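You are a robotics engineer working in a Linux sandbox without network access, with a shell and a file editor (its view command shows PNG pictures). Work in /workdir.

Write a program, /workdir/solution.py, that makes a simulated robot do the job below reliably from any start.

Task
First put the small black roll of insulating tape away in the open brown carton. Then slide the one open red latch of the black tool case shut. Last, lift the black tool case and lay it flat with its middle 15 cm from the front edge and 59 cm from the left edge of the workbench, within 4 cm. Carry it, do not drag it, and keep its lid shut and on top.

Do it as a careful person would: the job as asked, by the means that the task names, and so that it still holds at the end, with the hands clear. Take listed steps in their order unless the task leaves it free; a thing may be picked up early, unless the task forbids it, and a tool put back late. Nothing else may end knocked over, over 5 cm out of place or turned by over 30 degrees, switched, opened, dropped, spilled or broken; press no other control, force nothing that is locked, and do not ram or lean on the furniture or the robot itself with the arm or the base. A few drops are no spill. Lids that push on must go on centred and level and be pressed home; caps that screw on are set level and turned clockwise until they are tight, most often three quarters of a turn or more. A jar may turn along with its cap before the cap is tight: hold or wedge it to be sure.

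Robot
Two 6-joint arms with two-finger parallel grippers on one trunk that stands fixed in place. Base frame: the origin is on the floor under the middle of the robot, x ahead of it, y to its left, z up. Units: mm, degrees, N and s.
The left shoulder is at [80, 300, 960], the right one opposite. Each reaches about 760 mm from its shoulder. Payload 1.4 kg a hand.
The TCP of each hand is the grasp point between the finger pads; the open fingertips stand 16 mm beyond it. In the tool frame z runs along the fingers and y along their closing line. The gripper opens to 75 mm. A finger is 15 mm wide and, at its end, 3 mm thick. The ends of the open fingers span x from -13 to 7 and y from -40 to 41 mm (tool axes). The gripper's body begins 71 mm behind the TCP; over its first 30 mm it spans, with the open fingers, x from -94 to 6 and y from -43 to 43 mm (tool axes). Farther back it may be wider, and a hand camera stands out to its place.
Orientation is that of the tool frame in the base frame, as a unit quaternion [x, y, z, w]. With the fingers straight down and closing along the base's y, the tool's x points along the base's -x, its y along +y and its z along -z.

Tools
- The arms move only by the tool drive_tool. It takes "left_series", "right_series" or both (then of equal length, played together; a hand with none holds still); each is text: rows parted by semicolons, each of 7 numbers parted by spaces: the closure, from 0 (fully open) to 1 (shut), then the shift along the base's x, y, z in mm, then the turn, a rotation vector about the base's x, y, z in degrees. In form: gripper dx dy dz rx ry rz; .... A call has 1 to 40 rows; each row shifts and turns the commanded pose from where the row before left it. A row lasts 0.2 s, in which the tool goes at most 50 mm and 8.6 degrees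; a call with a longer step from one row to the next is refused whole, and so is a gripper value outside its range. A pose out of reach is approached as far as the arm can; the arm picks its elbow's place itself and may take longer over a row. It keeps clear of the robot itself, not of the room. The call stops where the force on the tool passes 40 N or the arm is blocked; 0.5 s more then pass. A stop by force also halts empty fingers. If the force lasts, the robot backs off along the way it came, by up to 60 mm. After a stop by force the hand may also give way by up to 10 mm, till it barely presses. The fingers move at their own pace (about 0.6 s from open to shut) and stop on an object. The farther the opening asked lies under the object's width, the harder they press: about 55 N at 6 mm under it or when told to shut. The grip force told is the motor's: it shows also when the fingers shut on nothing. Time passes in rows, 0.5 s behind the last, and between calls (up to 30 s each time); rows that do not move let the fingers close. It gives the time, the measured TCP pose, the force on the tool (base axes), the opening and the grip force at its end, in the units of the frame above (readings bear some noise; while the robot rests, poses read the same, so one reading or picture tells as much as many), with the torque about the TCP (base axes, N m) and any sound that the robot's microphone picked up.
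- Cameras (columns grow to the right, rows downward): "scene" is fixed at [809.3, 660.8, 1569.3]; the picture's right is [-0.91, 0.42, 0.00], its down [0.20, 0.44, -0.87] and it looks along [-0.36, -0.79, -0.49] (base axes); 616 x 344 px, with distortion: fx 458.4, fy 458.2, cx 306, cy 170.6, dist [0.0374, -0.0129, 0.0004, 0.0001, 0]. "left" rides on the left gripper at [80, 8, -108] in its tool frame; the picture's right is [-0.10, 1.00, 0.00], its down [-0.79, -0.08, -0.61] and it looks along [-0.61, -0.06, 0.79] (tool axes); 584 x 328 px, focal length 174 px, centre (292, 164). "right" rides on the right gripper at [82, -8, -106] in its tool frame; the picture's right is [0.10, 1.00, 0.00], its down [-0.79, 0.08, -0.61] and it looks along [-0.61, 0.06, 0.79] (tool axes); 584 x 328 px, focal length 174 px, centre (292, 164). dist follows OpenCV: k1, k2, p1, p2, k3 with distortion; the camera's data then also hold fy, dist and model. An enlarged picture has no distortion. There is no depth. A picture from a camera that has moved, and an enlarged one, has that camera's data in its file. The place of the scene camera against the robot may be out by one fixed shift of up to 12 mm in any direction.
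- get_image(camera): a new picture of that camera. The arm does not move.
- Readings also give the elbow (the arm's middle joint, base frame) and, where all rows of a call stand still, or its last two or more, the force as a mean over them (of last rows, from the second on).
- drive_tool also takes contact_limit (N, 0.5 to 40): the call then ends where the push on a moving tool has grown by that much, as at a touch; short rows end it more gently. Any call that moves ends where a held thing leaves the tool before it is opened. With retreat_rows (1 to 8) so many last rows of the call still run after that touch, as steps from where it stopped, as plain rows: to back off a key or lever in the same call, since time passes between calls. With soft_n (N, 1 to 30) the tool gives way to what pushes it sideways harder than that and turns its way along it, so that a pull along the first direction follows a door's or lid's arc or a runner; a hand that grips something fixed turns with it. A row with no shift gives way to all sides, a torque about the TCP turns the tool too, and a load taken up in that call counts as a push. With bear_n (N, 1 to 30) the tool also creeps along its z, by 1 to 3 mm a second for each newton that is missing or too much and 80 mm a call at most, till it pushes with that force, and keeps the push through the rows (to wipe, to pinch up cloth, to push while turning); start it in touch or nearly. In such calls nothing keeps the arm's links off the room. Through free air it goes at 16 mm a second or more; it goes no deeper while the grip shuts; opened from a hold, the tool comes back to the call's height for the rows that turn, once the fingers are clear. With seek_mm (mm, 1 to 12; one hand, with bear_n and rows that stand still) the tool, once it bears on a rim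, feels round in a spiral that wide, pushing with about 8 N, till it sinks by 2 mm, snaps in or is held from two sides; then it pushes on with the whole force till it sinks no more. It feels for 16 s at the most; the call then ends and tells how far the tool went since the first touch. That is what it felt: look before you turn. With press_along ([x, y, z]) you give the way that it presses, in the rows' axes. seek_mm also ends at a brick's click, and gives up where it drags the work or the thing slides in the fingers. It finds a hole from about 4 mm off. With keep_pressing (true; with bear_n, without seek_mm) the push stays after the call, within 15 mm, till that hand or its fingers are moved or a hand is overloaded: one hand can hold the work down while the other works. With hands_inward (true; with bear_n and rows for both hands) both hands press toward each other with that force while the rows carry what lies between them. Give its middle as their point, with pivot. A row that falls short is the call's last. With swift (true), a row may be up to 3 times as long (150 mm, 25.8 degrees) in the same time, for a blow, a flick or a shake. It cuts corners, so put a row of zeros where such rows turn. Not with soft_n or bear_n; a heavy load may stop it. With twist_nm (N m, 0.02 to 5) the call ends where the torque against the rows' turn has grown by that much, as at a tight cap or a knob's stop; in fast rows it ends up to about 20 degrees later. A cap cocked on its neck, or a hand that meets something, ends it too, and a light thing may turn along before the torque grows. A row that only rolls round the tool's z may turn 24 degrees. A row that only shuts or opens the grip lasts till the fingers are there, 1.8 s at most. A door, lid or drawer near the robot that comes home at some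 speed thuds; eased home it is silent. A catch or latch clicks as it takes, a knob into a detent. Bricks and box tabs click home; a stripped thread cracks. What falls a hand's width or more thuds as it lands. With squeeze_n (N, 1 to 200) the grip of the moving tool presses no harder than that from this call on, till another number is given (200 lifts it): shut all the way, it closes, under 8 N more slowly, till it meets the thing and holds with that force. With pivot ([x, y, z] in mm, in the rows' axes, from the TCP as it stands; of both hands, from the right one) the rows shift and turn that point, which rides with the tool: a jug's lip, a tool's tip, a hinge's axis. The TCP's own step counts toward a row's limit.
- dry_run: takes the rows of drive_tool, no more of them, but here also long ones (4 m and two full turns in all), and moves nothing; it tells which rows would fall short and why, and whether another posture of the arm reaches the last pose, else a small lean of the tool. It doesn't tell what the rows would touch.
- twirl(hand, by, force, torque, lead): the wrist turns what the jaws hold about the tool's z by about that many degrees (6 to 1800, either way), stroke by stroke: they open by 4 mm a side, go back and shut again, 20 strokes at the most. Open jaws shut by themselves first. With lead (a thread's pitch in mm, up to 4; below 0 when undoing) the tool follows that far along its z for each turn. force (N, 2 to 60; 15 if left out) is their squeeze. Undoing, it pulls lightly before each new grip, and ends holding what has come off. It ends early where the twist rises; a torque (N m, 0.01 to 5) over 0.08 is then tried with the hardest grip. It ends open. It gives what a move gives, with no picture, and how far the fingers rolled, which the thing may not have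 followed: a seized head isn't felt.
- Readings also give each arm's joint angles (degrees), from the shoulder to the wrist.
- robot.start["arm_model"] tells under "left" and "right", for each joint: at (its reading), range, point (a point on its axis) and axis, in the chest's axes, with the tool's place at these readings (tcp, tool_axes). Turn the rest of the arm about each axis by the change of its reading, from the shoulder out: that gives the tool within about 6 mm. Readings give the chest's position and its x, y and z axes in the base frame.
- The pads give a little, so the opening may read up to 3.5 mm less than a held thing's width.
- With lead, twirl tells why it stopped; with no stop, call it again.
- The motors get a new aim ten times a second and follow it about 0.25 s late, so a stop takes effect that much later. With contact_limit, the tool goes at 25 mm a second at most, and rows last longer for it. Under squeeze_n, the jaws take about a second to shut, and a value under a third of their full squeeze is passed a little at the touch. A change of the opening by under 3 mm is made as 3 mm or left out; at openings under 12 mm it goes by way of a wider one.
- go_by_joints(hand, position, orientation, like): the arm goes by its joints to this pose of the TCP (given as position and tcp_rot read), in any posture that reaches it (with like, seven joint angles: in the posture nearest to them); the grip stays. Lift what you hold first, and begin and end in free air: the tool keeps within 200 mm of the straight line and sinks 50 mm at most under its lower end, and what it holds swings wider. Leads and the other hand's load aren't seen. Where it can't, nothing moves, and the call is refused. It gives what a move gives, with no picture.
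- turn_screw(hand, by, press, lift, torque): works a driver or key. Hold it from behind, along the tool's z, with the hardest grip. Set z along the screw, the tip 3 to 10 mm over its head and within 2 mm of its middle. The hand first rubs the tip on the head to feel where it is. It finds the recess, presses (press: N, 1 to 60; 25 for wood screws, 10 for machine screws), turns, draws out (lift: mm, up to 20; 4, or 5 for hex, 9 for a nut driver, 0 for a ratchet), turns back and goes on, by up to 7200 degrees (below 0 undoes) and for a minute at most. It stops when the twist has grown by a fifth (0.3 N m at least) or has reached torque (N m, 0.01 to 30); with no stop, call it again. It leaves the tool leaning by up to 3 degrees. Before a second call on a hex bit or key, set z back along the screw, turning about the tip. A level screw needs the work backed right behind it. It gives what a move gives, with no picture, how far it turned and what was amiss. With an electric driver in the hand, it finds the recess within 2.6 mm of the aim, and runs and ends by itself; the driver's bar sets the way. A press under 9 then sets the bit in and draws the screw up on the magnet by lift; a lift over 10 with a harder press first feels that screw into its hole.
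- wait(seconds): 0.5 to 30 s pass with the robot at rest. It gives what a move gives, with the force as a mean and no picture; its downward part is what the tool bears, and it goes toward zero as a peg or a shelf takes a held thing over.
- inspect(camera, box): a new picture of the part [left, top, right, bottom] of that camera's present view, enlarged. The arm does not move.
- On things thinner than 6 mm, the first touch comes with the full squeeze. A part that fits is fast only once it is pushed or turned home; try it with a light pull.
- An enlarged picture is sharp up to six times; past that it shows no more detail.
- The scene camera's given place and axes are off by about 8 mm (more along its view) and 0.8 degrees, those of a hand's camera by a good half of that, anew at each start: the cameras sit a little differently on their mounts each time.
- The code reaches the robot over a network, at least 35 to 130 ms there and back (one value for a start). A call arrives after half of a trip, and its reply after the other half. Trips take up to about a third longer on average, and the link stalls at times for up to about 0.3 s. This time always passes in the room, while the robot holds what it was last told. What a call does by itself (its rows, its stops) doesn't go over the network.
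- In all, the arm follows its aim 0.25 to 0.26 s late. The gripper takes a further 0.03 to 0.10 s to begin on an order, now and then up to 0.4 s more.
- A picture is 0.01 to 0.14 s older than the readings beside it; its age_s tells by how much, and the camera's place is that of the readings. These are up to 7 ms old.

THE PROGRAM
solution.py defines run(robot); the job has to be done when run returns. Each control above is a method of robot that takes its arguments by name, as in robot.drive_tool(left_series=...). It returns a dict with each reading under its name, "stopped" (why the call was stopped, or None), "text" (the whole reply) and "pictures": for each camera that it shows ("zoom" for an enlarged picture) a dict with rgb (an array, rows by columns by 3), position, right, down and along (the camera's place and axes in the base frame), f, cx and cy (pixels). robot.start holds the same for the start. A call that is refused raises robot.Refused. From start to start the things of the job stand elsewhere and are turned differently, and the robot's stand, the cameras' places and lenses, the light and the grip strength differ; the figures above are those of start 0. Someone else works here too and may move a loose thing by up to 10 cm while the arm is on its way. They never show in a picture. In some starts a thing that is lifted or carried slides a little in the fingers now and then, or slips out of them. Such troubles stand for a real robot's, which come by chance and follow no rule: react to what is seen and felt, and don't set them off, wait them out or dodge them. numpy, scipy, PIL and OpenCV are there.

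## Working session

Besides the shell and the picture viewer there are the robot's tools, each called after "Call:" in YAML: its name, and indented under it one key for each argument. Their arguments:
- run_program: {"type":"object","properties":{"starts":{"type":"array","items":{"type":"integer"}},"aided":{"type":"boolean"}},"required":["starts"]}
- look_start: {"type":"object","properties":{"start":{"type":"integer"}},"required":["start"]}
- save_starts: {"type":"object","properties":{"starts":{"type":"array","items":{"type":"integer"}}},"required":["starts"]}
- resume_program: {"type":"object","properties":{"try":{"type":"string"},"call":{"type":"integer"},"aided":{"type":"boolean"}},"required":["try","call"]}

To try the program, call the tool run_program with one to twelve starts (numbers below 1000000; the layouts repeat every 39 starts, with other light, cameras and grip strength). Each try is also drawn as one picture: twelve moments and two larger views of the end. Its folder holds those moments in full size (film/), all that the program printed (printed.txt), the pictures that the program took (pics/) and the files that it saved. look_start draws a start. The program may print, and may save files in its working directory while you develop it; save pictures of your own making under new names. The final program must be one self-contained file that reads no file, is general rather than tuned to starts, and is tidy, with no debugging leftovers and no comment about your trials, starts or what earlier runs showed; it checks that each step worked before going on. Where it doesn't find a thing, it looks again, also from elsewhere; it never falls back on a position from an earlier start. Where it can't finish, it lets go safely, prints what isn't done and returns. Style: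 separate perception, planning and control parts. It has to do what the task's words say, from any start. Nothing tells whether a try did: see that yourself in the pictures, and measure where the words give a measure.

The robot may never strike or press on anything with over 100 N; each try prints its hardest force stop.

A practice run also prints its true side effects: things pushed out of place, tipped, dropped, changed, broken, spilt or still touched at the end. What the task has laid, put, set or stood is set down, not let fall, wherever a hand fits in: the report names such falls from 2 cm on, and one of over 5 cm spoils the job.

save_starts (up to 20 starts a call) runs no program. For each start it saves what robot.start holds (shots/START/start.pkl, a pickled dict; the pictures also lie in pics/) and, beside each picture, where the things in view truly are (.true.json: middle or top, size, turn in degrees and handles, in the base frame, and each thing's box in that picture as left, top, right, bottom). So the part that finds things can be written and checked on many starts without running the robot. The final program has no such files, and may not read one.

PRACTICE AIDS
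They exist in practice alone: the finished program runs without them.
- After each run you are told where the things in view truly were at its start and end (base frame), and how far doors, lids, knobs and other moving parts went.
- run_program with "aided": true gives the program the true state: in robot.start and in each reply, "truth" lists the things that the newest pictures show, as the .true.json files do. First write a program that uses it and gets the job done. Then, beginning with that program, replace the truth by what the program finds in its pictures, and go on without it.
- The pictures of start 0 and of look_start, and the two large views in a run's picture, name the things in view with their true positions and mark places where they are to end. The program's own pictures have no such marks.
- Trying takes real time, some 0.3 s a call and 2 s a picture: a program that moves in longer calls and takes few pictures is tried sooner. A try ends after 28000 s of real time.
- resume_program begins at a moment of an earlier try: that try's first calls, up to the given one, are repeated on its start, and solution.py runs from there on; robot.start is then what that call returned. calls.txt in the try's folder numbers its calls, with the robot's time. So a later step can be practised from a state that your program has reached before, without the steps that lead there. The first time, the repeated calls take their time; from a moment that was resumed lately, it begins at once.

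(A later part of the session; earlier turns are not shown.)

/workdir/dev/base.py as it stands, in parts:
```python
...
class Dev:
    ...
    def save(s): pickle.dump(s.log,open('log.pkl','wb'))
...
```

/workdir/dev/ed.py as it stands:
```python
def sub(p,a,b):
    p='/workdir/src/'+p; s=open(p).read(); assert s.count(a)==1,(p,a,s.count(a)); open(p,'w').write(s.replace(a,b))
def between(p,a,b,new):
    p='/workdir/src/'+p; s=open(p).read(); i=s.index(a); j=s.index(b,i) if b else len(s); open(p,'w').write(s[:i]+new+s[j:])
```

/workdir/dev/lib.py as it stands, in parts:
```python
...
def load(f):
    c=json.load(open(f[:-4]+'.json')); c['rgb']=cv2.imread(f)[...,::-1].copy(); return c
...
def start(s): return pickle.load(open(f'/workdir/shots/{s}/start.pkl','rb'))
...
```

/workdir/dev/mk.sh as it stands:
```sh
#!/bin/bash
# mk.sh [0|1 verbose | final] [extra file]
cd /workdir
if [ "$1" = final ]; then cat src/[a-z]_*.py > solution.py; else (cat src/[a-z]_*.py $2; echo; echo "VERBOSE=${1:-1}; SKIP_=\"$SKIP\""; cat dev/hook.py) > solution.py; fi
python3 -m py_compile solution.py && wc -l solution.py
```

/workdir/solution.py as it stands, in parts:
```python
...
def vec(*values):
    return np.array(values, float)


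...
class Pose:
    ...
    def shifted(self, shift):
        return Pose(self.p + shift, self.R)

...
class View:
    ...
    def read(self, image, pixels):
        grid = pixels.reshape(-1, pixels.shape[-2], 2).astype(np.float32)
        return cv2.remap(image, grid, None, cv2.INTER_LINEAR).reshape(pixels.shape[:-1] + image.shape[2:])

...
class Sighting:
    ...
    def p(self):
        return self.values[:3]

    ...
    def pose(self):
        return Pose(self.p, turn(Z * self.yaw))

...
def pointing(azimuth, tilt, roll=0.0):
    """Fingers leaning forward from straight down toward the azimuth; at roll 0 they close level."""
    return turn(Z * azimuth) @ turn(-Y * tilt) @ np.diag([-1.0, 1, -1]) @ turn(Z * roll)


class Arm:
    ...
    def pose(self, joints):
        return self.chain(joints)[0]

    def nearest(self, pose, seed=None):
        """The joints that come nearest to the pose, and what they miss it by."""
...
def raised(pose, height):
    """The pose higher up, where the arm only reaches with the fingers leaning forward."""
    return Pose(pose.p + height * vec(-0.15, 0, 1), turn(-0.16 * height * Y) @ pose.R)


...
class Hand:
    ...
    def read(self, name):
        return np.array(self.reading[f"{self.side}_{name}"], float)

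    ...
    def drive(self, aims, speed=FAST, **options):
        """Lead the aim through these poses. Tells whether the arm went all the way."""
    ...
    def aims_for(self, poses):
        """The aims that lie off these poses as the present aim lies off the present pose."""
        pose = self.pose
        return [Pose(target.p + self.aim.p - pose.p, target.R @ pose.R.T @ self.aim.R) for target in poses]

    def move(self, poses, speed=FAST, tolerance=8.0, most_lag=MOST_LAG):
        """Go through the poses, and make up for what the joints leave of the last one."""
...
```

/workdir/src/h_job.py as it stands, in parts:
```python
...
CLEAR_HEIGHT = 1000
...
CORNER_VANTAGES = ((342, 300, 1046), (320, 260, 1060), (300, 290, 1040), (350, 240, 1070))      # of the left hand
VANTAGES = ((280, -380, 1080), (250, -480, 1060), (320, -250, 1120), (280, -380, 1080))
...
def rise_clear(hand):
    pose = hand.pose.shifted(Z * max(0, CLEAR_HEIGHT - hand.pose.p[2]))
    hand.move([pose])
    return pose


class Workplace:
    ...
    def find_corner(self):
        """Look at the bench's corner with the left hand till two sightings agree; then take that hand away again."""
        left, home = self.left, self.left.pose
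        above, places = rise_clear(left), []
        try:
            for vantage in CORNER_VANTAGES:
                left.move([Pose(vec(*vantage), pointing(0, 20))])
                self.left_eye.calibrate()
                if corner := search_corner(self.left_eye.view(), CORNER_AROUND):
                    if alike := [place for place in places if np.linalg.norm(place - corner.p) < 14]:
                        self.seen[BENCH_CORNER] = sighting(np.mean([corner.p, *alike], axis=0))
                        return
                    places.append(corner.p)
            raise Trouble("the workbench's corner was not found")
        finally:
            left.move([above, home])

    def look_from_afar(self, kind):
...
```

```bash
cd /workdir; cp solution.py dev/final_054.py; cat dev/hook.py | cut -c1-220; dev/mk.sh 0
```

```text
# ---------------- development hook ----------------
import pickle
np.set_printoptions(suppress=True, precision=1, linewidth=200)
SKIP = SKIP_; LOG = []; TRUTH = {}; STATE = {'calls': 0, 'verbose': VERBOSE}
ST0={'arm_model': {'left': {'at': [0.05, 26.5, 0.0, 92.86, 61.26, 90.39, -0.3], 'range': [[-148.0, 173.0], [-88.0, 118.0], [0.0, 0.0], [2.0, 175.0], [-88.0, 88.0], [2.0, 178.0], [-118.0, 118.0]], 'point': [[60.0, 300.0, 
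class Spy:
    def __init__(s, robot):
        s._r = robot; s.start = robot.start; s.Refused = robot.Refused; s._t(robot.start)
        if len(s.start.get('pictures', {})) < 3:
            s.drive_tool(right_series='0 0 0 0 0 0 0')
            pics = {c: s.get_image(camera=c)['pictures'][c] for c in ('left', 'right', 'scene')}
            s.start = {**ST0, **s.start, **s.wait(seconds=0.5), 'pictures': pics}
    def _t(s, r):
        for t in r.get('truth', []): TRUTH[t['name']] = t
    def __getattr__(s, n):
        f = getattr(s._r, n)
        def g(**k):
            r = f(**k); STATE['calls'] += 1; s._t(r)
            pics = {c: dict(p, rgb=cv2.imencode('.png', np.asarray(p['rgb']))[1]) for c, p in r.get('pictures', {}).items()}
            LOG.append(('call', STATE['calls'], n, k, dict(r, pictures=pics)))
            if r.get('stopped') or any('reach' in a for a in r):
                print(' #%d' % STATE['calls'], (r.get('stopped') or 'out of reach')[:70], r.get('right_ft_force'))
            for a, b in r.items():
                if 'sound' in a or 'hear' in a or 'micro' in a: print(' #%d' % STATE['calls'], a, str(b)[:60])
            return r
        return g
NAMES = {'latch': ('left case latch', 0), 'tool case': ('tool case', 19), 'carton': ('small carton', -34), 'tape': ('insulating tape roll', 0)}
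_find = find
def find(view, kind, guesses, spread, tries=3000):
    f = _find(view, replace(kind, least_match=-9), guesses, spread, tries)
    t = TRUTH.get(NAMES.get(kind.name, ('', 0))[0])
    if kind.name.startswith('work'): c = TRUTH.get('tool case'); t = c and dict(centre=[c['centre'][0] - 313, c['centre'][1] + 585, 900])
    fields, view.fields = view.fields, {}
    light, rgb, clear = view.light, view.rgb, view.clear
    v = dict(camera=(view.camera.p, view.camera.R), focal=view.focal, centre=view.centre, radial=view.radial, pivot=view.pivot, rgb=rgb.astype(np.uint8), clear=clear > 0)
    view.fields = fields
    LOG.append(('fit', STATE['calls'], kind.name, v, [g.values for g in guesses], spread, f.values, f.match, t))
    if STATE['verbose'] == 1:
        e = f.p - (vec(*t['centre']) + Z * NAMES.get(kind.name, (0, 0))[1]) if t else f.p
        print(' #%d' % STATE['calls'], kind.name[:6], 'm%.2f' % f.match, np.round(e).astype(int).tolist(), 'y%.0f' % f.yaw, np.round(f.lean, 1).tolist())
    return f if f.match >= kind.least_match else None
def snap(place, name='insulating tape roll', r=70):
    h = place.hand
    place.scene.picture(h.pose.p + place.scene_error + box_corners(-vec(r, r, r / 2), vec(r, r, r / 2))); place.eye.picture()
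    t = TRUTH.get(name, {})
    print(' #%d snap' % STATE['calls'], np.round(h.pose.p).astype(int).tolist(), 'w', h.opening, 'F', np.round(h.read('ft_force')).astype(int).tolist(), t.get('centre'), t.get('tilt', t.get('now')), (TRUTH['tool case']['
def rep(place, tag):
    h = place.hand
    if not TRUTH: return
    place.scene.picture(h.pose.p + vec(127, -43, 7) + place.scene_error + box_corners(-vec(190, 190, 50), vec(190, 190, 50)))
    t = TRUTH['tool case']; g = TRUTH.get('left case latch', {}).get('centre', [0] * 3)[2], TRUTH['tool case lid']['pivot'][2], t['handles'][0][2]
    print(' #%d' % STATE['calls'], tag, *np.round((h.pose.p - vec(*t['handles'][0])) @ turn(Z * (t['yaw'] + 90))).astype(int), 'h%.0f' % np.degrees(np.arccos(-h.pose.R[2, 2])), 'w%.1f' % h.opening, *np.int_(t['centre']),
_run = run
STEPS = [s for s in STEPS if s[0].__name__ not in SKIP]
def run(robot):
    try:
        _run(Spy(robot))
    finally:
        pickle.dump(LOG, open('log.pkl', 'wb'))
def lat(place, start, way, normal, drag):
    if not TRUTH or not STATE['verbose']: return
    h = place.hand; place.eye.picture(); d = h.pose.p - start
    print('  %d:%.0f,%.0f,%.0f s%.0f' % (drag, d @ way, d @ normal, d[2], TRUTH['left case latch']['now']), end='')
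1782 solution.py
```

Call:
run_program:
  starts: [122]

```text
start 122: the program ran to its end; ended at 54 s after 22 calls; force stops 0; side effects: none; picture: runs/055_start122/film.png
truly, at the start (base frame, mm): insulating tape roll middle [620.0, -420.0, 984.0], turned -90.0 degrees; small carton middle [441.0, -30.0, 934.0], turned -24.0 degrees; left case latch middle [511.0, -258.0, 938.0], slid to 26.0 (shut 0.0, open 26.0); tool case middle [613.0, -385.0, 919.0], turned -90.0 degrees; cable scrap middle [572.0, 471.0, 904.0], turned -50.0 degrees; cable scrap middle [633.0, 490.0, 904.0], turned -90.0 degrees; right case latch middle [498.0, -489.0, 938.0], slid to 0.0 (shut 0.0, open 26.0); back carton flap middle [467.0, 29.0, 1001.0], turned to -0.0 degrees (shut -100.0, open 104.0); brass spacer middle [439.0, -29.0, 914.0], turned -4.0 degrees; brass spacer middle [452.0, -57.0, 914.0], turned 16.0 degrees; side carton flap middle [484.0, -49.0, 986.0], turned to 0.0 degrees (shut -130.0, open 80.0); lamp swivel middle [778.0, 49.0, 1002.0], turned to -0.0 degrees (shut -100.0, open 5.0); tool case lid middle [615.0, -385.0, 962.0], turned to -0.0 degrees (shut 0.0, open 175.0); wired control panel middle [646.0, -83.0, 922.0], turned -90.0 degrees; lamp clamp cord middle [898.0, 104.0, 912.0]
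truly, at the end (base frame, mm): insulating tape roll middle [620.0, -420.0, 984.0], turned -90.0 degrees; small carton middle [441.0, -30.0, 934.0], turned -24.0 degrees; left case latch middle [511.0, -258.0, 938.0], slid to 26.0 (shut 0.0, open 26.0); tool case middle [613.0, -385.0, 919.0], turned -90.0 degrees; cable scrap middle [572.0, 471.0, 904.0], turned -50.0 degrees; cable scrap middle [633.0, 490.0, 904.0], turned -90.0 degrees; right case latch middle [498.0, -489.0, 938.0], slid to 0.0 (shut 0.0, open 26.0); back carton flap middle [467.0, 29.0, 1001.0], turned to -0.0 degrees (shut -100.0, open 104.0); brass spacer middle [452.0, -57.0, 914.0], turned 16.0 degrees; side carton flap middle [484.0, -49.0, 986.0], turned to 0.0 degrees (shut -130.0, open 80.0); tool case lid middle [615.0, -385.0, 962.0], turned to -0.0 degrees (shut 0.0, open 175.0); lamp swivel middle [778.0, 49.0, 1002.0], turned to -0.0 degrees (shut -100.0, open 5.0); wired control panel middle [646.0, -83.0, 922.0], turned -90.0 degrees; flux pen middle [591.0, -601.0, 910.0], turned 138.0 degrees; flux pen cap middle [586.0, -633.0, 910.0], turned 99.0 degrees; lamp clamp cord middle [898.0, 104.0, 912.0]
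truly, parts that move: left case latch slides from 0 (shut) to 26 (open) mm: 26 at the start, 26 to 26 on the way, 26 at the end; right case latch slides from 0 (shut) to 26 (open) mm: 0 at the start, 0 to 0 on the way, 0 at the end; back carton flap turns from -100 (shut) to 104 (open) degrees: -0 at the start, -0 to -0 on the way, -0 at the end; side carton flap turns from -130 (shut) to 80 (open) degrees: 0 at the start, 0 to 0 on the way, 0 at the end; lamp swivel turns from -100 (shut) to 5 (open) degrees: -0 at the start, -0 to -0 on the way, -0 at the end; tool case lid turns from 0 (shut) to 175 (open) degrees: -0 at the start, -0 to -0 on the way, -0 at the end
 #1 out of reach [0.1, 0.0, -0.3]
 #2 out of reach [-0.9, -0.2, 0.1]
Setback: the wrist bends no further.
 #4 out of reach [-0.9, 0.4, -1.2]
Setback: the wrist bends no further.
 #6 out of reach [1.0, -0.7, 0.3]
Setback: the wrist bends no further.
Not done: finding the things; putting the tape in the carton; shutting the latch; carrying the case to its place
```

```bash
cd /workdir; python3 - <<'E'
import pickle,numpy as np
L=pickle.load(open('runs/055_start122/log.pkl','rb'))
for e in L:
    if e[0]=='call':
        _,i,n,k,r=e
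        s={a:(len(b.split(';')), np.round(np.sum([[float(x) for x in row.split()[1:]] for row in b.split(';')],axis=0),1).tolist()) for a,b in k.items() if 'series' in a}
        print(i,n,s,r.get('left_position'),r.get('left_joint angles'),[ (a,b) for a,b in r.items() if 'reach' in a])
    else: print(e[:3],e[7])
E
grep -c . runs/055_start122/printed.txt; python3 - <<'E'
import pickle,glob
for f in sorted(glob.glob('/workdir/shots/*/start.pkl'),key=lambda s:int(s.split('/')[-2]))[:45]:
    s=pickle.load(open(f,'rb')); print(f.split('/')[-2],s['left_position'],s['left_joint angles'][1:5],s['right_position'],s['right_joint angles'][1:5])
E
```

```text
1 drive_tool {'left_series': (4, [0.0, 0.0, 116.5, 0.0, 0.0, 0.0])} [501.8, 300.3, 931.2] [0.1, 52.6, 0.0, 39.1, 86.0, 90.4, -0.3] [('left hand out of reach, approached as far as the arm can', 'row 2 (row 2: joint 4 at its end (1 is at the shoulder); short by 11.0 mm and 0.0 degrees)')]
2 drive_tool {'left_series': (2, [-3.6, 0.2, 68.8, 0.0, 2.1, -0.1])} [501.9, 300.1, 931.6] [0.1, 52.6, 0.0, 39.0, 86.1, 90.4, -0.3] [('left hand out of reach, approached as far as the arm can', 'row 1 (row 1: joint 4 at its end (1 is at the shoulder); short by 32.0 mm and 1.0 degrees)')]
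3 drive_tool {'left_series': (5, [5.5, -0.5, -44.6, -0.0, -3.1, 0.2])} [500.6, 300.7, 883.3] [0.1, 49.4, 0.0, 55.8, 71.9, 90.3, -0.3] []
4 drive_tool {'left_series': (4, [0.0, 0.0, 116.7, 0.0, 0.0, 0.0])} [506.4, 300.0, 955.9] [0.2, 49.8, 0.0, 38.0, 86.0, 90.4, -0.3] [('left hand out of reach, approached as far as the arm can', 'row 3 (row 3: joint 4 at its end (1 is at the shoulder); short by 21.0 mm and 0.0 degrees)')]
5 drive_tool {'left_series': (7, [4.5, -0.1, -63.2, -0.0, -3.9, -0.1])} [502.7, 299.4, 887.5] [0.3, 44.4, 0.0, 63.3, 65.1, 90.4, -0.2] []
6 drive_tool {'left_series': (4, [0.0, 0.0, 112.5, 0.0, 0.0, 0.0])} [508.7, 299.7, 984.6] [0.2, 46.5, 0.0, 37.2, 85.9, 90.3, -0.1] [('left hand out of reach, approached as far as the arm can', 'row 4 (row 4: joint 4 at its end (1 is at the shoulder); short by 23.0 mm and 0.0 degrees)')]
7 drive_tool {'left_series': (9, [2.3, -0.3, -83.8, -0.1, -4.4, 0.2])} [504.1, 299.5, 893.1] [0.2, 39.3, 0.0, 70.5, 58.4, 90.4, -0.2] []
8 drive_tool {'left_series': (3, [0.0, 0.0, 106.9, 0.0, 0.0, 0.0])} [504.9, 299.5, 1004.7] [0.2, 43.4, 0.0, 37.7, 86.0, 90.4, -0.1] []
9 drive_tool {'left_series': (5, [-162.9, 0.5, 41.3, -0.4, -7.1, 0.3])} [343.5, 300.1, 1046.4] [0.0, -4.3, 0.0, 93.4, 71.3, 90.0, 0.1] []
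10 get_image {} None None []
11 get_image {} None None []
('fit', 11, "workbench's corner") 0.4177461314691058
12 drive_tool {'left_series': (2, [-23.5, -40.1, 13.6, 0.0, -0.3, -0.1])} [320.8, 259.5, 1058.6] [9.1, -7.8, 0.0, 93.5, 74.6, 92.7, 8.6] []
13 get_image {} None None []
14 get_image {} None None []
('fit', 14, "workbench's corner") 0.46613486255808473
15 drive_tool {'left_series': (9, [183.3, 40.0, -165.5, 0.7, 8.2, -0.2])} [503.2, 300.0, 891.1] [0.3, 39.5, 0.0, 70.7, 58.3, 90.8, 0.2] []
16 get_image {} None None []
('fit', 16, 'carton') 0.17644702071624058
17 inspect {} None None []
('fit', 17, 'tool case') 0.4724251780247003
18 drive_tool {'right_series': (1, [0.0, 0.0, 0.0, 0.0, 0.0, 0.0])} [502.0, 299.8, 889.7] [0.3, 39.5, 0.0, 71.1, 58.2, 90.8, 0.2] []
19 get_image {} None None []
20 drive_tool {'right_series': (4, [43.6, 83.9, 45.7, 0.3, -24.9, 0.1])} [502.0, 299.8, 889.8] [0.3, 39.4, 0.0, 71.1, 58.2, 90.8, 0.2] []
21 get_image {} None None []
22 get_image {} None None []
('fit', 22, 'carton') 0.44417060137980785
8
0 [394.1, 301.2, 888.5] [26.5, 0.0, 92.9, 61.3] [305.0, -298.5, 884.1] [7.9, 0.0, 118.4, 53.7]
1 [305.3, 297.7, 1033.3] [4.8, 0.0, 87.5, 87.7] [236.8, -462.9, 1034.7] [1.4, 0.0, 90.7, 87.6]
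2 [307.3, 301.2, 1032.9] [4.9, 0.0, 87.4, 87.3] [237.0, -464.1, 1034.4] [1.4, 0.0, 90.7, 87.5]
3 [396.4, 300.8, 885.6] [26.7, 0.0, 93.2, 60.2] [306.8, -300.0, 884.4] [7.9, 0.0, 118.3, 53.4]
4 [302.9, 300.0, 1032.3] [5.0, 0.0, 87.5, 88.3] [237.0, -464.1, 1034.4] [1.4, 0.0, 90.7, 87.5]
5 [306.4, 298.1, 1033.8] [4.7, 0.0, 87.3, 87.5] [235.4, -460.2, 1033.9] [1.5, 0.0, 90.8, 88.2]
6 [399.5, 301.0, 885.3] [26.7, 0.0, 93.2, 59.6] [306.5, -300.3, 884.2] [8.0, 0.0, 118.3, 53.5]
7 [303.8, 299.5, 1032.9] [4.9, 0.0, 87.5, 88.2] [236.6, -462.7, 1034.6] [1.3, 0.0, 90.8, 87.6]
8 [398.8, 298.3, 887.1] [26.4, 0.0, 93.1, 59.8] [303.1, -300.4, 884.5] [8.0, 0.0, 118.4, 54.2]
9 [307.7, 300.1, 1032.2] [4.9, 0.0, 87.5, 87.1] [236.5, -464.4, 1034.7] [1.4, 0.0, 90.7, 87.5]
10 [397.3, 302.8, 884.3] [26.7, 0.0, 93.5, 59.6] [303.6, -300.0, 884.4] [8.0, 0.0, 118.3, 54.1]
11 [397.3, 302.6, 885.0] [26.7, 0.0, 93.3, 59.9] [306.4, -300.7, 884.6] [7.9, 0.0, 118.3, 53.5]
12 [393.7, 297.5, 888.8] [26.6, 0.0, 92.8, 61.5] [306.4, -300.4, 884.4] [7.9, 0.0, 118.4, 53.5]
13 [397.9, 299.5, 885.7] [26.7, 0.0, 93.1, 60.0] [306.6, -302.8, 884.7] [7.9, 0.0, 118.3, 53.4]
14 [396.9, 302.7, 885.1] [26.7, 0.0, 93.3, 59.9] [307.4, -300.3, 884.4] [8.0, 0.0, 118.3, 53.4]
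15 [398.6, 302.1, 885.0] [26.7, 0.0, 93.2, 59.7] [303.0, -300.5, 884.4] [8.0, 0.0, 118.4, 54.2]
16 [306.0, 302.4, 1032.7] [4.9, 0.0, 87.4, 87.6] [236.5, -463.0, 1034.5] [1.3, 0.0, 90.8, 87.6]
17 [305.3, 302.7, 1033.1] [4.8, 0.0, 87.4, 87.8] [238.3, -460.4, 1034.2] [1.3, 0.0, 90.8, 87.6]
18 [396.8, 299.6, 885.3] [26.7, 0.0, 93.2, 60.1] [305.9, -302.2, 884.6] [7.9, 0.0, 118.4, 53.6]
19 [398.0, 303.1, 885.3] [26.7, 0.0, 93.3, 59.8] [305.5, -300.1, 884.4] [8.0, 0.0, 118.4, 53.7]
20 [395.4, 302.5, 888.8] [26.5, 0.0, 92.8, 61.1] [307.0, -299.8, 884.6] [8.0, 0.0, 118.3, 53.5]
21 [398.8, 300.1, 884.8] [26.7, 0.0, 93.3, 59.5] [306.9, -299.9, 884.6] [7.9, 0.0, 118.4, 53.3]
22 [398.0, 302.2, 886.0] [26.6, 0.0, 93.1, 60.0] [308.3, -297.3, 885.0] [7.8, 0.0, 118.3, 53.2]
23 [397.4, 302.9, 884.6] [26.7, 0.0, 93.3, 59.7] [303.1, -300.1, 884.3] [8.1, 0.0, 118.4, 54.1]
24 [398.0, 301.1, 884.7] [26.6, 0.0, 93.4, 59.6] [307.5, -300.5, 884.4] [7.9, 0.0, 118.3, 53.3]
25 [399.0, 301.3, 886.4] [26.6, 0.0, 93.0, 59.9] [309.2, -298.3, 885.7] [7.7, 0.0, 118.2, 53.2]
26 [393.7, 299.2, 891.3] [26.4, 0.0, 92.5, 61.9] [304.7, -299.7, 884.5] [8.0, 0.0, 118.4, 53.8]
27 [305.7, 298.3, 1033.1] [4.9, 0.0, 87.4, 87.7] [236.4, -463.1, 1034.5] [1.3, 0.0, 90.8, 87.6]
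28 [396.9, 298.8, 884.0] [26.8, 0.0, 93.4, 59.8] [305.2, -299.4, 883.8] [8.0, 0.0, 118.4, 53.6]
29 [398.4, 303.0, 885.4] [26.7, 0.0, 93.2, 59.8] [306.4, -300.1, 884.3] [8.0, 0.0, 118.3, 53.5]
30 [398.2, 302.7, 885.3] [26.6, 0.0, 93.3, 59.7] [307.1, -299.9, 884.5] [8.0, 0.0, 118.3, 53.4]
31 [398.8, 302.2, 885.1] [26.7, 0.0, 93.2, 59.7] [304.2, -300.0, 884.2] [8.0, 0.0, 118.4, 53.9]
32 [398.1, 299.3, 884.5] [26.7, 0.0, 93.3, 59.7] [303.8, -299.9, 884.2] [8.1, 0.0, 118.4, 54.0]
33 [397.3, 299.7, 885.3] [26.7, 0.0, 93.2, 59.9] [306.6, -302.6, 884.5] [7.9, 0.0, 118.3, 53.5]
34 [397.1, 302.8, 885.3] [26.7, 0.0, 93.2, 60.0] [305.7, -300.2, 884.5] [8.0, 0.0, 118.4, 53.6]
35 [396.5, 302.7, 884.8] [26.7, 0.0, 93.3, 60.1] [303.4, -300.7, 884.3] [8.0, 0.0, 118.4, 54.1]
36 [395.1, 303.4, 888.9] [26.5, 0.0, 92.8, 61.2] [305.5, -300.1, 884.0] [7.9, 0.0, 118.4, 53.6]
37 [396.1, 303.1, 888.3] [26.5, 0.0, 92.8, 60.8] [306.4, -299.3, 884.6] [7.9, 0.0, 118.4, 53.5]
38 [397.0, 301.7, 884.6] [26.7, 0.0, 93.4, 59.8] [302.7, -302.7, 884.3] [8.0, 0.0, 118.4, 54.2]
39 [394.2, 301.1, 888.6] [26.5, 0.0, 92.9, 61.3] [305.3, -298.5, 884.3] [7.9, 0.0, 118.4, 53.7]
99 [399.1, 299.8, 884.2] [26.8, 0.0, 93.2, 59.5] [307.2, -299.7, 884.3] [8.0, 0.0, 118.3, 53.3]
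103 [398.5, 302.7, 886.9] [26.5, 0.0, 93.0, 60.0] [308.9, -300.0, 885.6] [7.8, 0.0, 118.2, 53.2]
```

Call:
save_starts:
  starts: [122,1000,1001,1002,1003,1004,1005,1006,1007,1008,1009,1010,1011,1012,1013,1014,1015,1016,1017,1018]

```text
shots/122: start.pkl, pics/000_scene.true.json, pics/000_right.true.json, pics/000_left.true.json
shots/1000: start.pkl, pics/000_scene.true.json, pics/000_right.true.json, pics/000_left.true.json
shots/1001: start.pkl, pics/000_scene.true.json, pics/000_right.true.json, pics/000_left.true.json
shots/1002: start.pkl, pics/000_scene.true.json, pics/000_right.true.json, pics/000_left.true.json
shots/1003: start.pkl, pics/000_scene.true.json, pics/000_right.true.json, pics/000_left.true.json
shots/1004: start.pkl, pics/000_scene.true.json, pics/000_right.true.json, pics/000_left.true.json
shots/1005: start.pkl, pics/000_scene.true.json, pics/000_right.true.json, pics/000_left.true.json
shots/1006: start.pkl, pics/000_scene.true.json, pics/000_right.true.json, pics/000_left.true.json
shots/1007: start.pkl, pics/000_scene.true.json, pics/000_right.true.json, pics/000_left.true.json
shots/1008: start.pkl, pics/000_scene.true.json, pics/000_right.true.json, pics/000_left.true.json
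shots/1009: start.pkl, pics/000_scene.true.json, pics/000_right.true.json, pics/000_left.true.json
shots/1010: start.pkl, pics/000_scene.true.json, pics/000_right.true.json, pics/000_left.true.json
shots/1011: start.pkl, pics/000_scene.true.json, pics/000_right.true.json, pics/000_left.true.json
shots/1012: start.pkl, pics/000_scene.true.json, pics/000_right.true.json, pics/000_left.true.json
shots/1013: start.pkl, pics/000_scene.true.json, pics/000_right.true.json, pics/000_left.true.json
shots/1014: start.pkl, pics/000_scene.true.json, pics/000_right.true.json, pics/000_left.true.json
shots/1015: start.pkl, pics/000_scene.true.json, pics/000_right.true.json, pics/000_left.true.json
shots/1016: start.pkl, pics/000_scene.true.json, pics/000_right.true.json, pics/000_left.true.json
shots/1017: start.pkl, pics/000_scene.true.json, pics/000_right.true.json, pics/000_left.true.json
shots/1018: start.pkl, pics/000_scene.true.json, pics/000_right.true.json, pics/000_left.true.json
```

Call:
save_starts:
  starts: [1019,1020,1021,1022,1023,1024,1025,1026,1027,1028,1029,1030,1031,1032,1033,1034,1035,1036,1037,1038]

```text
shots/1019: start.pkl, pics/000_scene.true.json, pics/000_right.true.json, pics/000_left.true.json
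shots/1020: start.pkl, pics/000_scene.true.json, pics/000_right.true.json, pics/000_left.true.json
shots/1021: start.pkl, pics/000_scene.true.json, pics/000_right.true.json, pics/000_left.true.json
shots/1022: start.pkl, pics/000_scene.true.json, pics/000_right.true.json, pics/000_left.true.json
shots/1023: start.pkl, pics/000_scene.true.json, pics/000_right.true.json, pics/000_left.true.json
shots/1024: start.pkl, pics/000_scene.true.json, pics/000_right.true.json, pics/000_left.true.json
shots/1025: start.pkl, pics/000_scene.true.json, pics/000_right.true.json, pics/000_left.true.json
shots/1026: start.pkl, pics/000_scene.true.json, pics/000_right.true.json, pics/000_left.true.json
shots/1027: start.pkl, pics/000_scene.true.json, pics/000_right.true.json, pics/000_left.true.json
shots/1028: start.pkl, pics/000_scene.true.json, pics/000_right.true.json, pics/000_left.true.json
shots/1029: start.pkl, pics/000_scene.true.json, pics/000_right.true.json, pics/000_left.true.json
shots/1030: start.pkl, pics/000_scene.true.json, pics/000_right.true.json, pics/000_left.true.json
shots/1031: start.pkl, pics/000_scene.true.json, pics/000_right.true.json, pics/000_left.true.json
shots/1032: start.pkl, pics/000_scene.true.json, pics/000_right.true.json, pics/000_left.true.json
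shots/1033: start.pkl, pics/000_scene.true.json, pics/000_right.true.json, pics/000_left.true.json
shots/1034: start.pkl, pics/000_scene.true.json, pics/000_right.true.json, pics/000_left.true.json
shots/1035: start.pkl, pics/000_scene.true.json, pics/000_right.true.json, pics/000_left.true.json
shots/1036: start.pkl, pics/000_scene.true.json, pics/000_right.true.json, pics/000_left.true.json
shots/1037: start.pkl, pics/000_scene.true.json, pics/000_right.true.json, pics/000_left.true.json
shots/1038: start.pkl, pics/000_scene.true.json, pics/000_right.true.json, pics/000_left.true.json
```

Call:
save_starts:
  starts: [1039,1040,1041,1042,1043,1044,1045,1046,1047,1048,1049,1050,1051,1052,1053,1054,1055,1056,1057,1058]

```text
shots/1039: start.pkl, pics/000_scene.true.json, pics/000_right.true.json, pics/000_left.true.json
shots/1040: start.pkl, pics/000_scene.true.json, pics/000_right.true.json, pics/000_left.true.json
shots/1041: start.pkl, pics/000_scene.true.json, pics/000_right.true.json, pics/000_left.true.json
shots/1042: start.pkl, pics/000_scene.true.json, pics/000_right.true.json, pics/000_left.true.json
shots/1043: start.pkl, pics/000_scene.true.json, pics/000_right.true.json, pics/000_left.true.json
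shots/1044: start.pkl, pics/000_scene.true.json, pics/000_right.true.json, pics/000_left.true.json
shots/1045: start.pkl, pics/000_scene.true.json, pics/000_right.true.json, pics/000_left.true.json
shots/1046: start.pkl, pics/000_scene.true.json, pics/000_right.true.json, pics/000_left.true.json
shots/1047: start.pkl, pics/000_scene.true.json, pics/000_right.true.json, pics/000_left.true.json
shots/1048: start.pkl, pics/000_scene.true.json, pics/000_right.true.json, pics/000_left.true.json
shots/1049: start.pkl, pics/000_scene.true.json, pics/000_right.true.json, pics/000_left.true.json
shots/1050: start.pkl, pics/000_scene.true.json, pics/000_right.true.json, pics/000_left.true.json
shots/1051: start.pkl, pics/000_scene.true.json, pics/000_right.true.json, pics/000_left.true.json
shots/1052: start.pkl, pics/000_scene.true.json, pics/000_right.true.json, pics/000_left.true.json
shots/1053: start.pkl, pics/000_scene.true.json, pics/000_right.true.json, pics/000_left.true.json
shots/1054: start.pkl, pics/000_scene.true.json, pics/000_right.true.json, pics/000_left.true.json
shots/1055: start.pkl, pics/000_scene.true.json, pics/000_right.true.json, pics/000_left.true.json
shots/1056: start.pkl, pics/000_scene.true.json, pics/000_right.true.json, pics/000_left.true.json
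shots/1057: start.pkl, pics/000_scene.true.json, pics/000_right.true.json, pics/000_left.true.json
shots/1058: start.pkl, pics/000_scene.true.json, pics/000_right.true.json, pics/000_left.true.json
```

```bash
cd /workdir; cat > dev/sp.py <<'E'
import pickle,glob,collections,numpy as np,json
G=collections.defaultdict(list)
for f in sorted(glob.glob('/workdir/shots/*/start.pkl'),key=lambda s:int(s.split('/')[-2])):
    s=pickle.load(open(f,'rb')); n=int(f.split('/')[-2])
    k=(tuple(int(round(v/30)*30) for v in np.array(s['left_position'])-[5,0,15]),tuple(int(round(v/30)*30) for v in np.array(s['right_position'])-[5,0,15]))
    G[k].append((n,n%39))
for k,v in G.items(): print(k,len(v),v if len(v)<25 else sorted({b for a,b in v}))
E
python3 dev/sp.py
```

```text
((390, 300, 870), (300, -300, 870)) 78 [0, 3, 6, 8, 10, 11, 12, 13, 14, 15, 18, 19, 20, 21, 22, 23, 24, 25, 26, 28, 29, 30, 31, 32, 33, 34, 35, 36, 37, 38]
((300, 300, 1020), (240, -450, 1020)) 22 [(1, 1), (2, 2), (4, 4), (5, 5), (7, 7), (9, 9), (16, 16), (17, 17), (27, 27), (1002, 27), (1015, 1), (1016, 2), (1018, 4), (1021, 7), (1023, 9), (1030, 16), (1031, 17), (1041, 27), (1054, 1), (1055, 2), (1057, 4), (1058, 5)]
((480, 300, 870), (240, -450, 1020)) 2 [(122, 5), (1019, 5)]
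```

```bash
cd /workdir; python3 - <<'E'
from PIL import Image
ims=[Image.open(f'shots/{n}/pics/000_{c}.png').convert('RGB').resize((616,344)) for n in (122,5) for c in ('scene','left')]
W=Image.new('RGB',(1232,688))
for i,im in enumerate(ims): W.paste(im,((i%2)*616,(i//2)*344))
W.save('/tmp/v.png')
E
```

```text
(no output)
```

View /tmp/v.png

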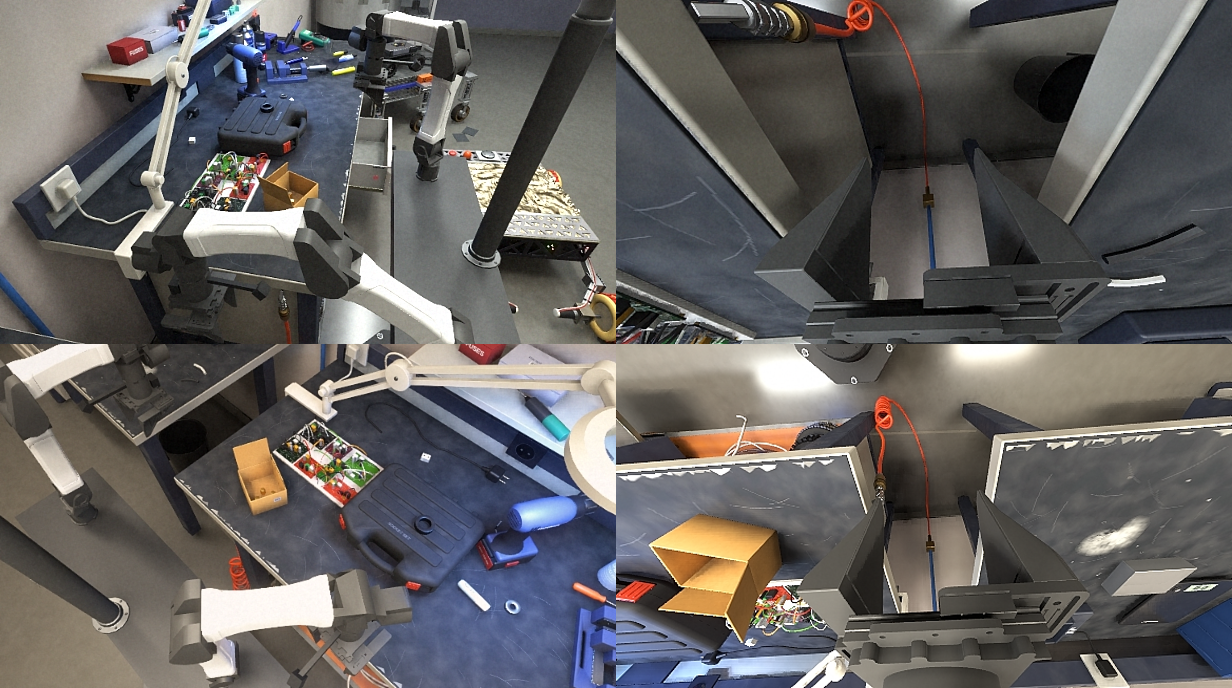

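```bash
cd /workdir; python3 - <<'E'
exec(open('dev/ed.py').read())
sub('h_job.py','pose = hand.pose.shifted(Z * max(0, CLEAR_HEIGHT - hand.pose.p[2]))','pose = raised(hand.pose, max(0, CLEAR_HEIGHT - hand.pose.p[2]))')
sub('h_job.py','            left.move([above, home])\n','            left.drive(left.aims_for([above, home]))\n')
E
dev/mk.sh final; python3 - <<'E'
import pickle,numpy as np
exec(open('/workdir/solution.py').read())
np.set_printoptions(precision=1,suppress=True)
for n in (122,0,1):
    s=pickle.load(open(f'/workdir/shots/{n}/start.pkl','rb'))
    for side in ('left','right'):
        a=Arm(s,side); a.high+=20; a.low-=20
        P=Pose(vec(*s[side+'_position']),Rotation.from_quat(s[side+'_tcp_rot']).as_matrix()); q=np.delete(s[side+'_joint angles'],2)
        h=max(0,1000-P.p[2])
        print(n,side,[round(float(a.nearest(raised(P,h*t),q)[0][3]),1) for t in np.linspace(0,1,5)], raised(P,h).p, a.nearest(raised(P,h),q))
a=Arm(s,'left'); a.high+=20
for v in CORNER_VANTAGES: print(v,a.nearest(Pose(vec(*v),pointing(0,20))))
a=Arm(s,'right'); a.high+=20
for v in VANTAGES: print(v,a.nearest(Pose(vec(*v),pointing(0,25))))
E
```

```text
1715 solution.py
122 left [76.6, 73.0, 70.5, 68.8, 67.5] [ 480.7  300.5 1000. ] (array([ 0.1, 26.2, 67.4, 67.5, 90.4, -0.3]), np.float64(0.028085915344424475))
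122 right [87.5, 87.5, 87.5, 87.5, 87.5] [ 236.5 -463.9 1034.3] (array([-36.5,   1.4,  90.8,  87.5,  90.2, -36.5]), np.float64(0.0004905522104634689))
0 left [61.2, 61.1, 61.5, 62.3, 63.3] [ 377.4  301.2 1000. ] (array([ 0. ,  3.6, 95.8, 63.3, 90.4, -0.3]), np.float64(0.002125262897153787))
0 right [53.6, 56.0, 58.7, 61.6, 64.4] [ 287.6 -298.5 1000. ] (array([  0.3, -17.1, 114.2,  64.4,  89.9,  -0.2]), np.float64(0.00221795420834831))
1 left [87.7, 87.7, 87.7, 87.7, 87.7] [ 305.3  297.7 1033.3] (array([ 0.3,  4.7, 87.5, 87.7, 89.5, -0.3]), np.float64(0.00046972167837536384))
1 right [87.7, 87.7, 87.7, 87.7, 87.7] [ 236.8 -462.9 1034.7] (array([-36.2,   1.4,  90.7,  87.7,  90.4, -35.9]), np.float64(0.00018015907251500208))
(342, 300, 1046) (array([ 0. , -5. , 94.1, 70.9, 90. ,  0. ]), np.float64(0.0002078293038694783))
(320, 260, 1060) (array([ 9.3, -8. , 93.4, 74.9, 93.2,  8.7]), np.float64(0.0009773607177103424))
(300, 290, 1040) (array([  2.6, -14.1, 103. ,  71.1,  90.9,   2.4]), np.float64(0.0006686588380346082))
(350, 240, 1070) (array([12.3, -0.1, 83.7, 76.8, 94.2, 11.6]), np.float64(0.0004952796223623194))
(280, -380, 1080) (array([-22.9, -16.1,  95.6,  77.3,  80.5, -20.9]), np.float64(0.03019992376571584))
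(250, -480, 1060) (array([-48.4,  -8.9,  94.4,  77.3,  71.6, -45.6]), np.float64(0.002065236747669579))
(320, -250, 1120) (array([12.3, -6.3, 78. , 83.9, 95.2, 11.2]), np.float64(0.011929808212611418))
(280, -380, 1080) (array([-22.9, -16.1,  95.6,  77.3,  80.5, -20.9]), np.float64(0.03019992376571584))
```

```bash
cd /workdir; python3 - <<'E'
exec(open('dev/ed.py').read())
sub('h_job.py','(320, -250, 1120)','(320, -250, 1080)')
sub('h_job.py','(350, 240, 1070)','(350, 240, 1055)')
E
dev/mk.sh final
```

```text
1715 solution.py
```

Call:
run_program:
  starts: [122,1019,103]

```text
start 122: the program ran to its end; ended at 318 s after 143 calls; force stops 0; side effects: none; picture: runs/059_start122/film.png
truly, at the start (base frame, mm): insulating tape roll middle [620.0, -420.0, 984.0], turned -90.0 degrees; small carton middle [441.0, -30.0, 934.0], turned -24.0 degrees; left case latch middle [511.0, -258.0, 938.0], slid to 26.0 (shut 0.0, open 26.0); tool case middle [613.0, -385.0, 919.0], turned -90.0 degrees; cable scrap middle [572.0, 471.0, 904.0], turned -50.0 degrees; cable scrap middle [633.0, 490.0, 904.0], turned -90.0 degrees; right case latch middle [498.0, -489.0, 938.0], slid to 0.0 (shut 0.0, open 26.0); back carton flap middle [467.0, 29.0, 1001.0], turned to -0.0 degrees (shut -100.0, open 104.0); brass spacer middle [439.0, -29.0, 914.0], turned -4.0 degrees; brass spacer middle [452.0, -57.0, 914.0], turned 16.0 degrees; side carton flap middle [484.0, -49.0, 986.0], turned to 0.0 degrees (shut -130.0, open 80.0); lamp swivel middle [778.0, 49.0, 1002.0], turned to -0.0 degrees (shut -100.0, open 5.0); tool case lid middle [615.0, -385.0, 962.0], turned to -0.0 degrees (shut 0.0, open 175.0); wired control panel middle [646.0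, -83.0, 922.0], turned -90.0 degrees; lamp clamp cord middle [898.0, 104.0, 912.0]
truly, at the end (base frame, mm): insulating tape roll middle [434.0, -45.0, 932.0], turned -100.0 degrees; small carton middle [441.0, -30.0, 934.0], turned -24.0 degrees; left case latch middle [331.0, -305.0, 938.0], slid to 0.0 (shut 0.0, open 26.0); tool case middle [444.0, -411.0, 919.0], turned -91.0 degrees; workbench top top [630.0, -660.0, 900.0], turned -90.0 degrees; cable scrap middle [572.0, 471.0, 904.0], turned -50.0 degrees; tool case lid middle [446.0, -412.0, 962.0], turned to -0.0 degrees (shut 0.0, open 175.0); cable scrap middle [633.0, 490.0, 904.0], turned -90.0 degrees; right case latch middle [328.0, -514.0, 938.0], slid to 0.0 (shut 0.0, open 26.0); back carton flap middle [467.0, 29.0, 1001.0], turned to -0.0 degrees (shut -100.0, open 104.0); side carton flap middle [484.0, -49.0, 986.0], turned to 0.0 degrees (shut -130.0, open 80.0); lamp swivel middle [778.0, 49.0, 1002.0], turned to -0.0 degrees (shut -100.0, open 5.0); wired control panel middle [646.0, -83.0, 922.0], turned -90.0 degrees; flux pen middle [591.0, -601.0, 910.0], turned 138.0 degrees; flux pen cap middle [586.0, -633.0, 910.0], turned 99.0 degrees; lamp clamp cord middle [898.0, 104.0, 912.0]
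truly, parts that move: left case latch slides from 0 (shut) to 26 (open) mm: 26 at the start, -0 to 26 on the way, 0 at the end; right case latch slides from 0 (shut) to 26 (open) mm: 0 at the start, 0 to 0 on the way, 0 at the end; back carton flap turns from -100 (shut) to 104 (open) degrees: -0 at the start, -0 to -0 on the way, -0 at the end; side carton flap turns from -130 (shut) to 80 (open) degrees: 0 at the start, 0 to 0 on the way, 0 at the end; lamp swivel turns from -100 (shut) to 5 (open) degrees: -0 at the start, -0 to -0 on the way, -0 at the end; tool case lid turns from 0 (shut) to 175 (open) degrees: -0 at the start, -0 to -0 on the way, -0 at the end; lamp upper arm turns from -30 (shut) to 50 (open) degrees: -0 at the start, -0 to -0 on the way, -0 at the end; lamp lower arm turns from -3 (shut) to 45 (open) degrees: -0 at the start, -0 to -0 on the way, -0 at the end
Setback: the tape is not where it was.
Done.

start 1019: the program ran to its end; ended at 260 s after 129 calls; force stops 0; side effects: none; picture: runs/059_start1019/film.png
truly, at the start (base frame, mm): insulating tape roll middle [620.0, -420.0, 984.0], turned -90.0 degrees; small carton middle [441.0, -30.0, 934.0], turned -24.0 degrees; left case latch middle [511.0, -258.0, 938.0], slid to 26.0 (shut 0.0, open 26.0); tool case middle [613.0, -385.0, 919.0], turned -90.0 degrees; workbench top top [630.0, -660.0, 900.0], turned -90.0 degrees; cable scrap middle [572.0, 471.0, 904.0], turned -50.0 degrees; cable scrap middle [633.0, 490.0, 904.0], turned -90.0 degrees; right case latch middle [498.0, -489.0, 938.0], slid to 0.0 (shut 0.0, open 26.0); back carton flap middle [467.0, 29.0, 1001.0], turned to -0.0 degrees (shut -100.0, open 104.0); brass spacer middle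 [439.0, -29.0, 914.0], turned -4.0 degrees; side carton flap middle [484.0, -49.0, 986.0], turned to 0.0 degrees (shut -130.0, open 80.0); lamp swivel middle [778.0, 49.0, 1002.0], turned to -0.0 degrees (shut -100.0, open 5.0); flux pen middle [591.0, -601.0, 910.0], turned 138.0 degrees; tool case lid middle [615.0, -385.0, 962.0], turned to -0.0 degrees (shut 0.0, open 175.0); flux pen cap middle [586.0, -633.0, 910.0], turned 99.0 degrees; wired control panel middle [646.0, -83.0, 922.0], turned -90.0 degrees
truly, at the end (base frame, mm): insulating tape roll middle [430.0, -43.0, 932.0], turned -108.0 degrees; small carton middle [441.0, -30.0, 934.0], turned -24.0 degrees; left case latch middle [333.0, -304.0, 938.0], slid to 0.0 (shut 0.0, open 26.0); tool case middle [445.0, -410.0, 919.0], turned -91.0 degrees; workbench top top [630.0, -660.0, 900.0], turned -90.0 degrees; cable scrap middle [572.0, 471.0, 904.0], turned -50.0 degrees; tool case lid middle [447.0, -411.0, 962.0], turned to -0.0 degrees (shut 0.0, open 175.0); right case latch middle [329.0, -513.0, 938.0], slid to 0.0 (shut 0.0, open 26.0); back carton flap middle [467.0, 29.0, 1001.0], turned to -0.0 degrees (shut -100.0, open 104.0); brass spacer middle [439.0, -29.0, 914.0], turned -4.0 degrees; side carton flap middle [484.0, -49.0, 986.0], turned to 0.0 degrees (shut -130.0, open 80.0); lamp swivel middle [778.0, 49.0, 1002.0], turned to -0.0 degrees (shut -100.0, open 5.0); wired control panel middle [646.0, -83.0, 922.0], turned -90.0 degrees; flux pen middle [591.0, -601.0, 910.0], turned 138.0 degrees; lamp clamp cord middle [898.0, 104.0, 912.0]; flux pen cap middle [586.0, -633.0, 910.0], turned 99.0 degrees
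truly, parts that move: left case latch slides from 0 (shut) to 26 (open) mm: 26 at the start, -0 to 26 on the way, 0 at the end; right case latch slides from 0 (shut) to 26 (open) mm: 0 at the start, 0 to 0 on the way, 0 at the end; back carton flap turns from -100 (shut) to 104 (open) degrees: -0 at the start, -0 to -0 on the way, -0 at the end; side carton flap turns from -130 (shut) to 80 (open) degrees: 0 at the start, 0 to 0 on the way, 0 at the end; lamp swivel turns from -100 (shut) to 5 (open) degrees: -0 at the start, -0 to -0 on the way, -0 at the end; tool case lid turns from 0 (shut) to 175 (open) degrees: -0 at the start, -0 to -0 on the way, -0 at the end; lamp upper arm turns from -30 (shut) to 50 (open) degrees: -0 at the start, -0 to -0 on the way, -0 at the end; lamp lower arm turns from -3 (shut) to 45 (open) degrees: -0 at the start, -0 to -0 on the way, -0 at the end
Done.

start 103: the program ran to its end; ended at 338 s after 149 calls; force stops 0; side effects: none; picture: runs/059_start103/film.png
truly, at the start (base frame, mm): insulating tape roll middle [670.0, -420.0, 984.0], turned -90.0 degrees; small carton middle [483.0, -44.0, 934.0], turned 123.0 degrees; left case latch middle [561.0, -258.0, 938.0], slid to 26.0 (shut 0.0, open 26.0); tool case middle [663.0, -385.0, 919.0], turned -90.0 degrees; workbench top top [680.0, -660.0, 900.0], turned -90.0 degrees; back carton flap middle [429.0, -79.0, 1001.0], turned to -0.0 degrees (shut -100.0, open 104.0); cable scrap middle [622.0, 471.0, 904.0], turned -50.0 degrees; right case latch middle [548.0, -489.0, 938.0], slid to 0.0 (shut 0.0, open 26.0); brass spacer middle [484.0, -46.0, 914.0], turned 143.0 degrees; brass spacer middle [513.0, -54.0, 914.0], turned 123.0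 degrees; side carton flap middle [457.0, -5.0, 986.0], turned to 0.0 degrees (shut -130.0, open 80.0); brass spacer middle [488.0, -15.0, 914.0], turned 163.0 degrees; cable scrap middle [683.0, 490.0, 904.0], turned -90.0 degrees; tool case lid middle [665.0, -385.0, 962.0], turned to -0.0 degrees (shut 0.0, open 175.0); wired control panel middle [696.0, -83.0, 922.0], turned -90.0 degrees; flux pen middle [641.0, -601.0, 910.0], turned 138.0 degrees
truly, at the end (base frame, mm): insulating tape roll middle [501.0, -31.0, 932.0], turned -120.0 degrees; small carton middle [483.0, -44.0, 934.0], turned 123.0 degrees; left case latch middle [385.0, -275.0, 938.0], slid to 0.0 (shut 0.0, open 26.0); tool case middle [504.0, -375.0, 919.0], turned -88.0 degrees; workbench top top [680.0, -660.0, 900.0], turned -90.0 degrees; right case latch middle [394.0, -484.0, 938.0], slid to 0.0 (shut 0.0, open 26.0); tool case lid middle [506.0, -375.0, 962.0], turned to -0.0 degrees (shut 0.0, open 175.0); cable scrap middle [622.0, 471.0, 904.0], turned -50.0 degrees; back carton flap middle [429.0, -79.0, 1001.0], turned to -0.0 degrees (shut -100.0, open 104.0); side carton flap middle [457.0, -5.0, 986.0], turned to 0.0 degrees (shut -130.0, open 80.0); brass spacer middle [484.0, -46.0, 914.0], turned 143.0 degrees; flux pen middle [641.0, -601.0, 910.0], turned 138.0 degrees
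truly, parts that move: left case latch slides from 0 (shut) to 26 (open) mm: 26 at the start, -0 to 26 on the way, 0 at the end; back carton flap turns from -100 (shut) to 104 (open) degrees: -0 at the start, -0 to -0 on the way, -0 at the end; right case latch slides from 0 (shut) to 26 (open) mm: 0 at the start, 0 to 0 on the way, 0 at the end; side carton flap turns from -130 (shut) to 80 (open) degrees: 0 at the start, 0 to 0 on the way, 0 at the end; tool case lid turns from 0 (shut) to 175 (open) degrees: -0 at the start, -0 to -0 on the way, -0 at the end; lamp lower arm turns from -3 (shut) to 45 (open) degrees: -0 at the start, -0 to -0 on the way, -0 at the end; lamp swivel turns from -100 (shut) to 5 (open) degrees: -0 at the start, -0 to -0 on the way, -0 at the end; drill trigger slides from 0 (shut) to 8 (open) mm: -0 at the start, -0 to -0 on the way, -0 at the end
Setback: the wrist bends no further.
Done.
```

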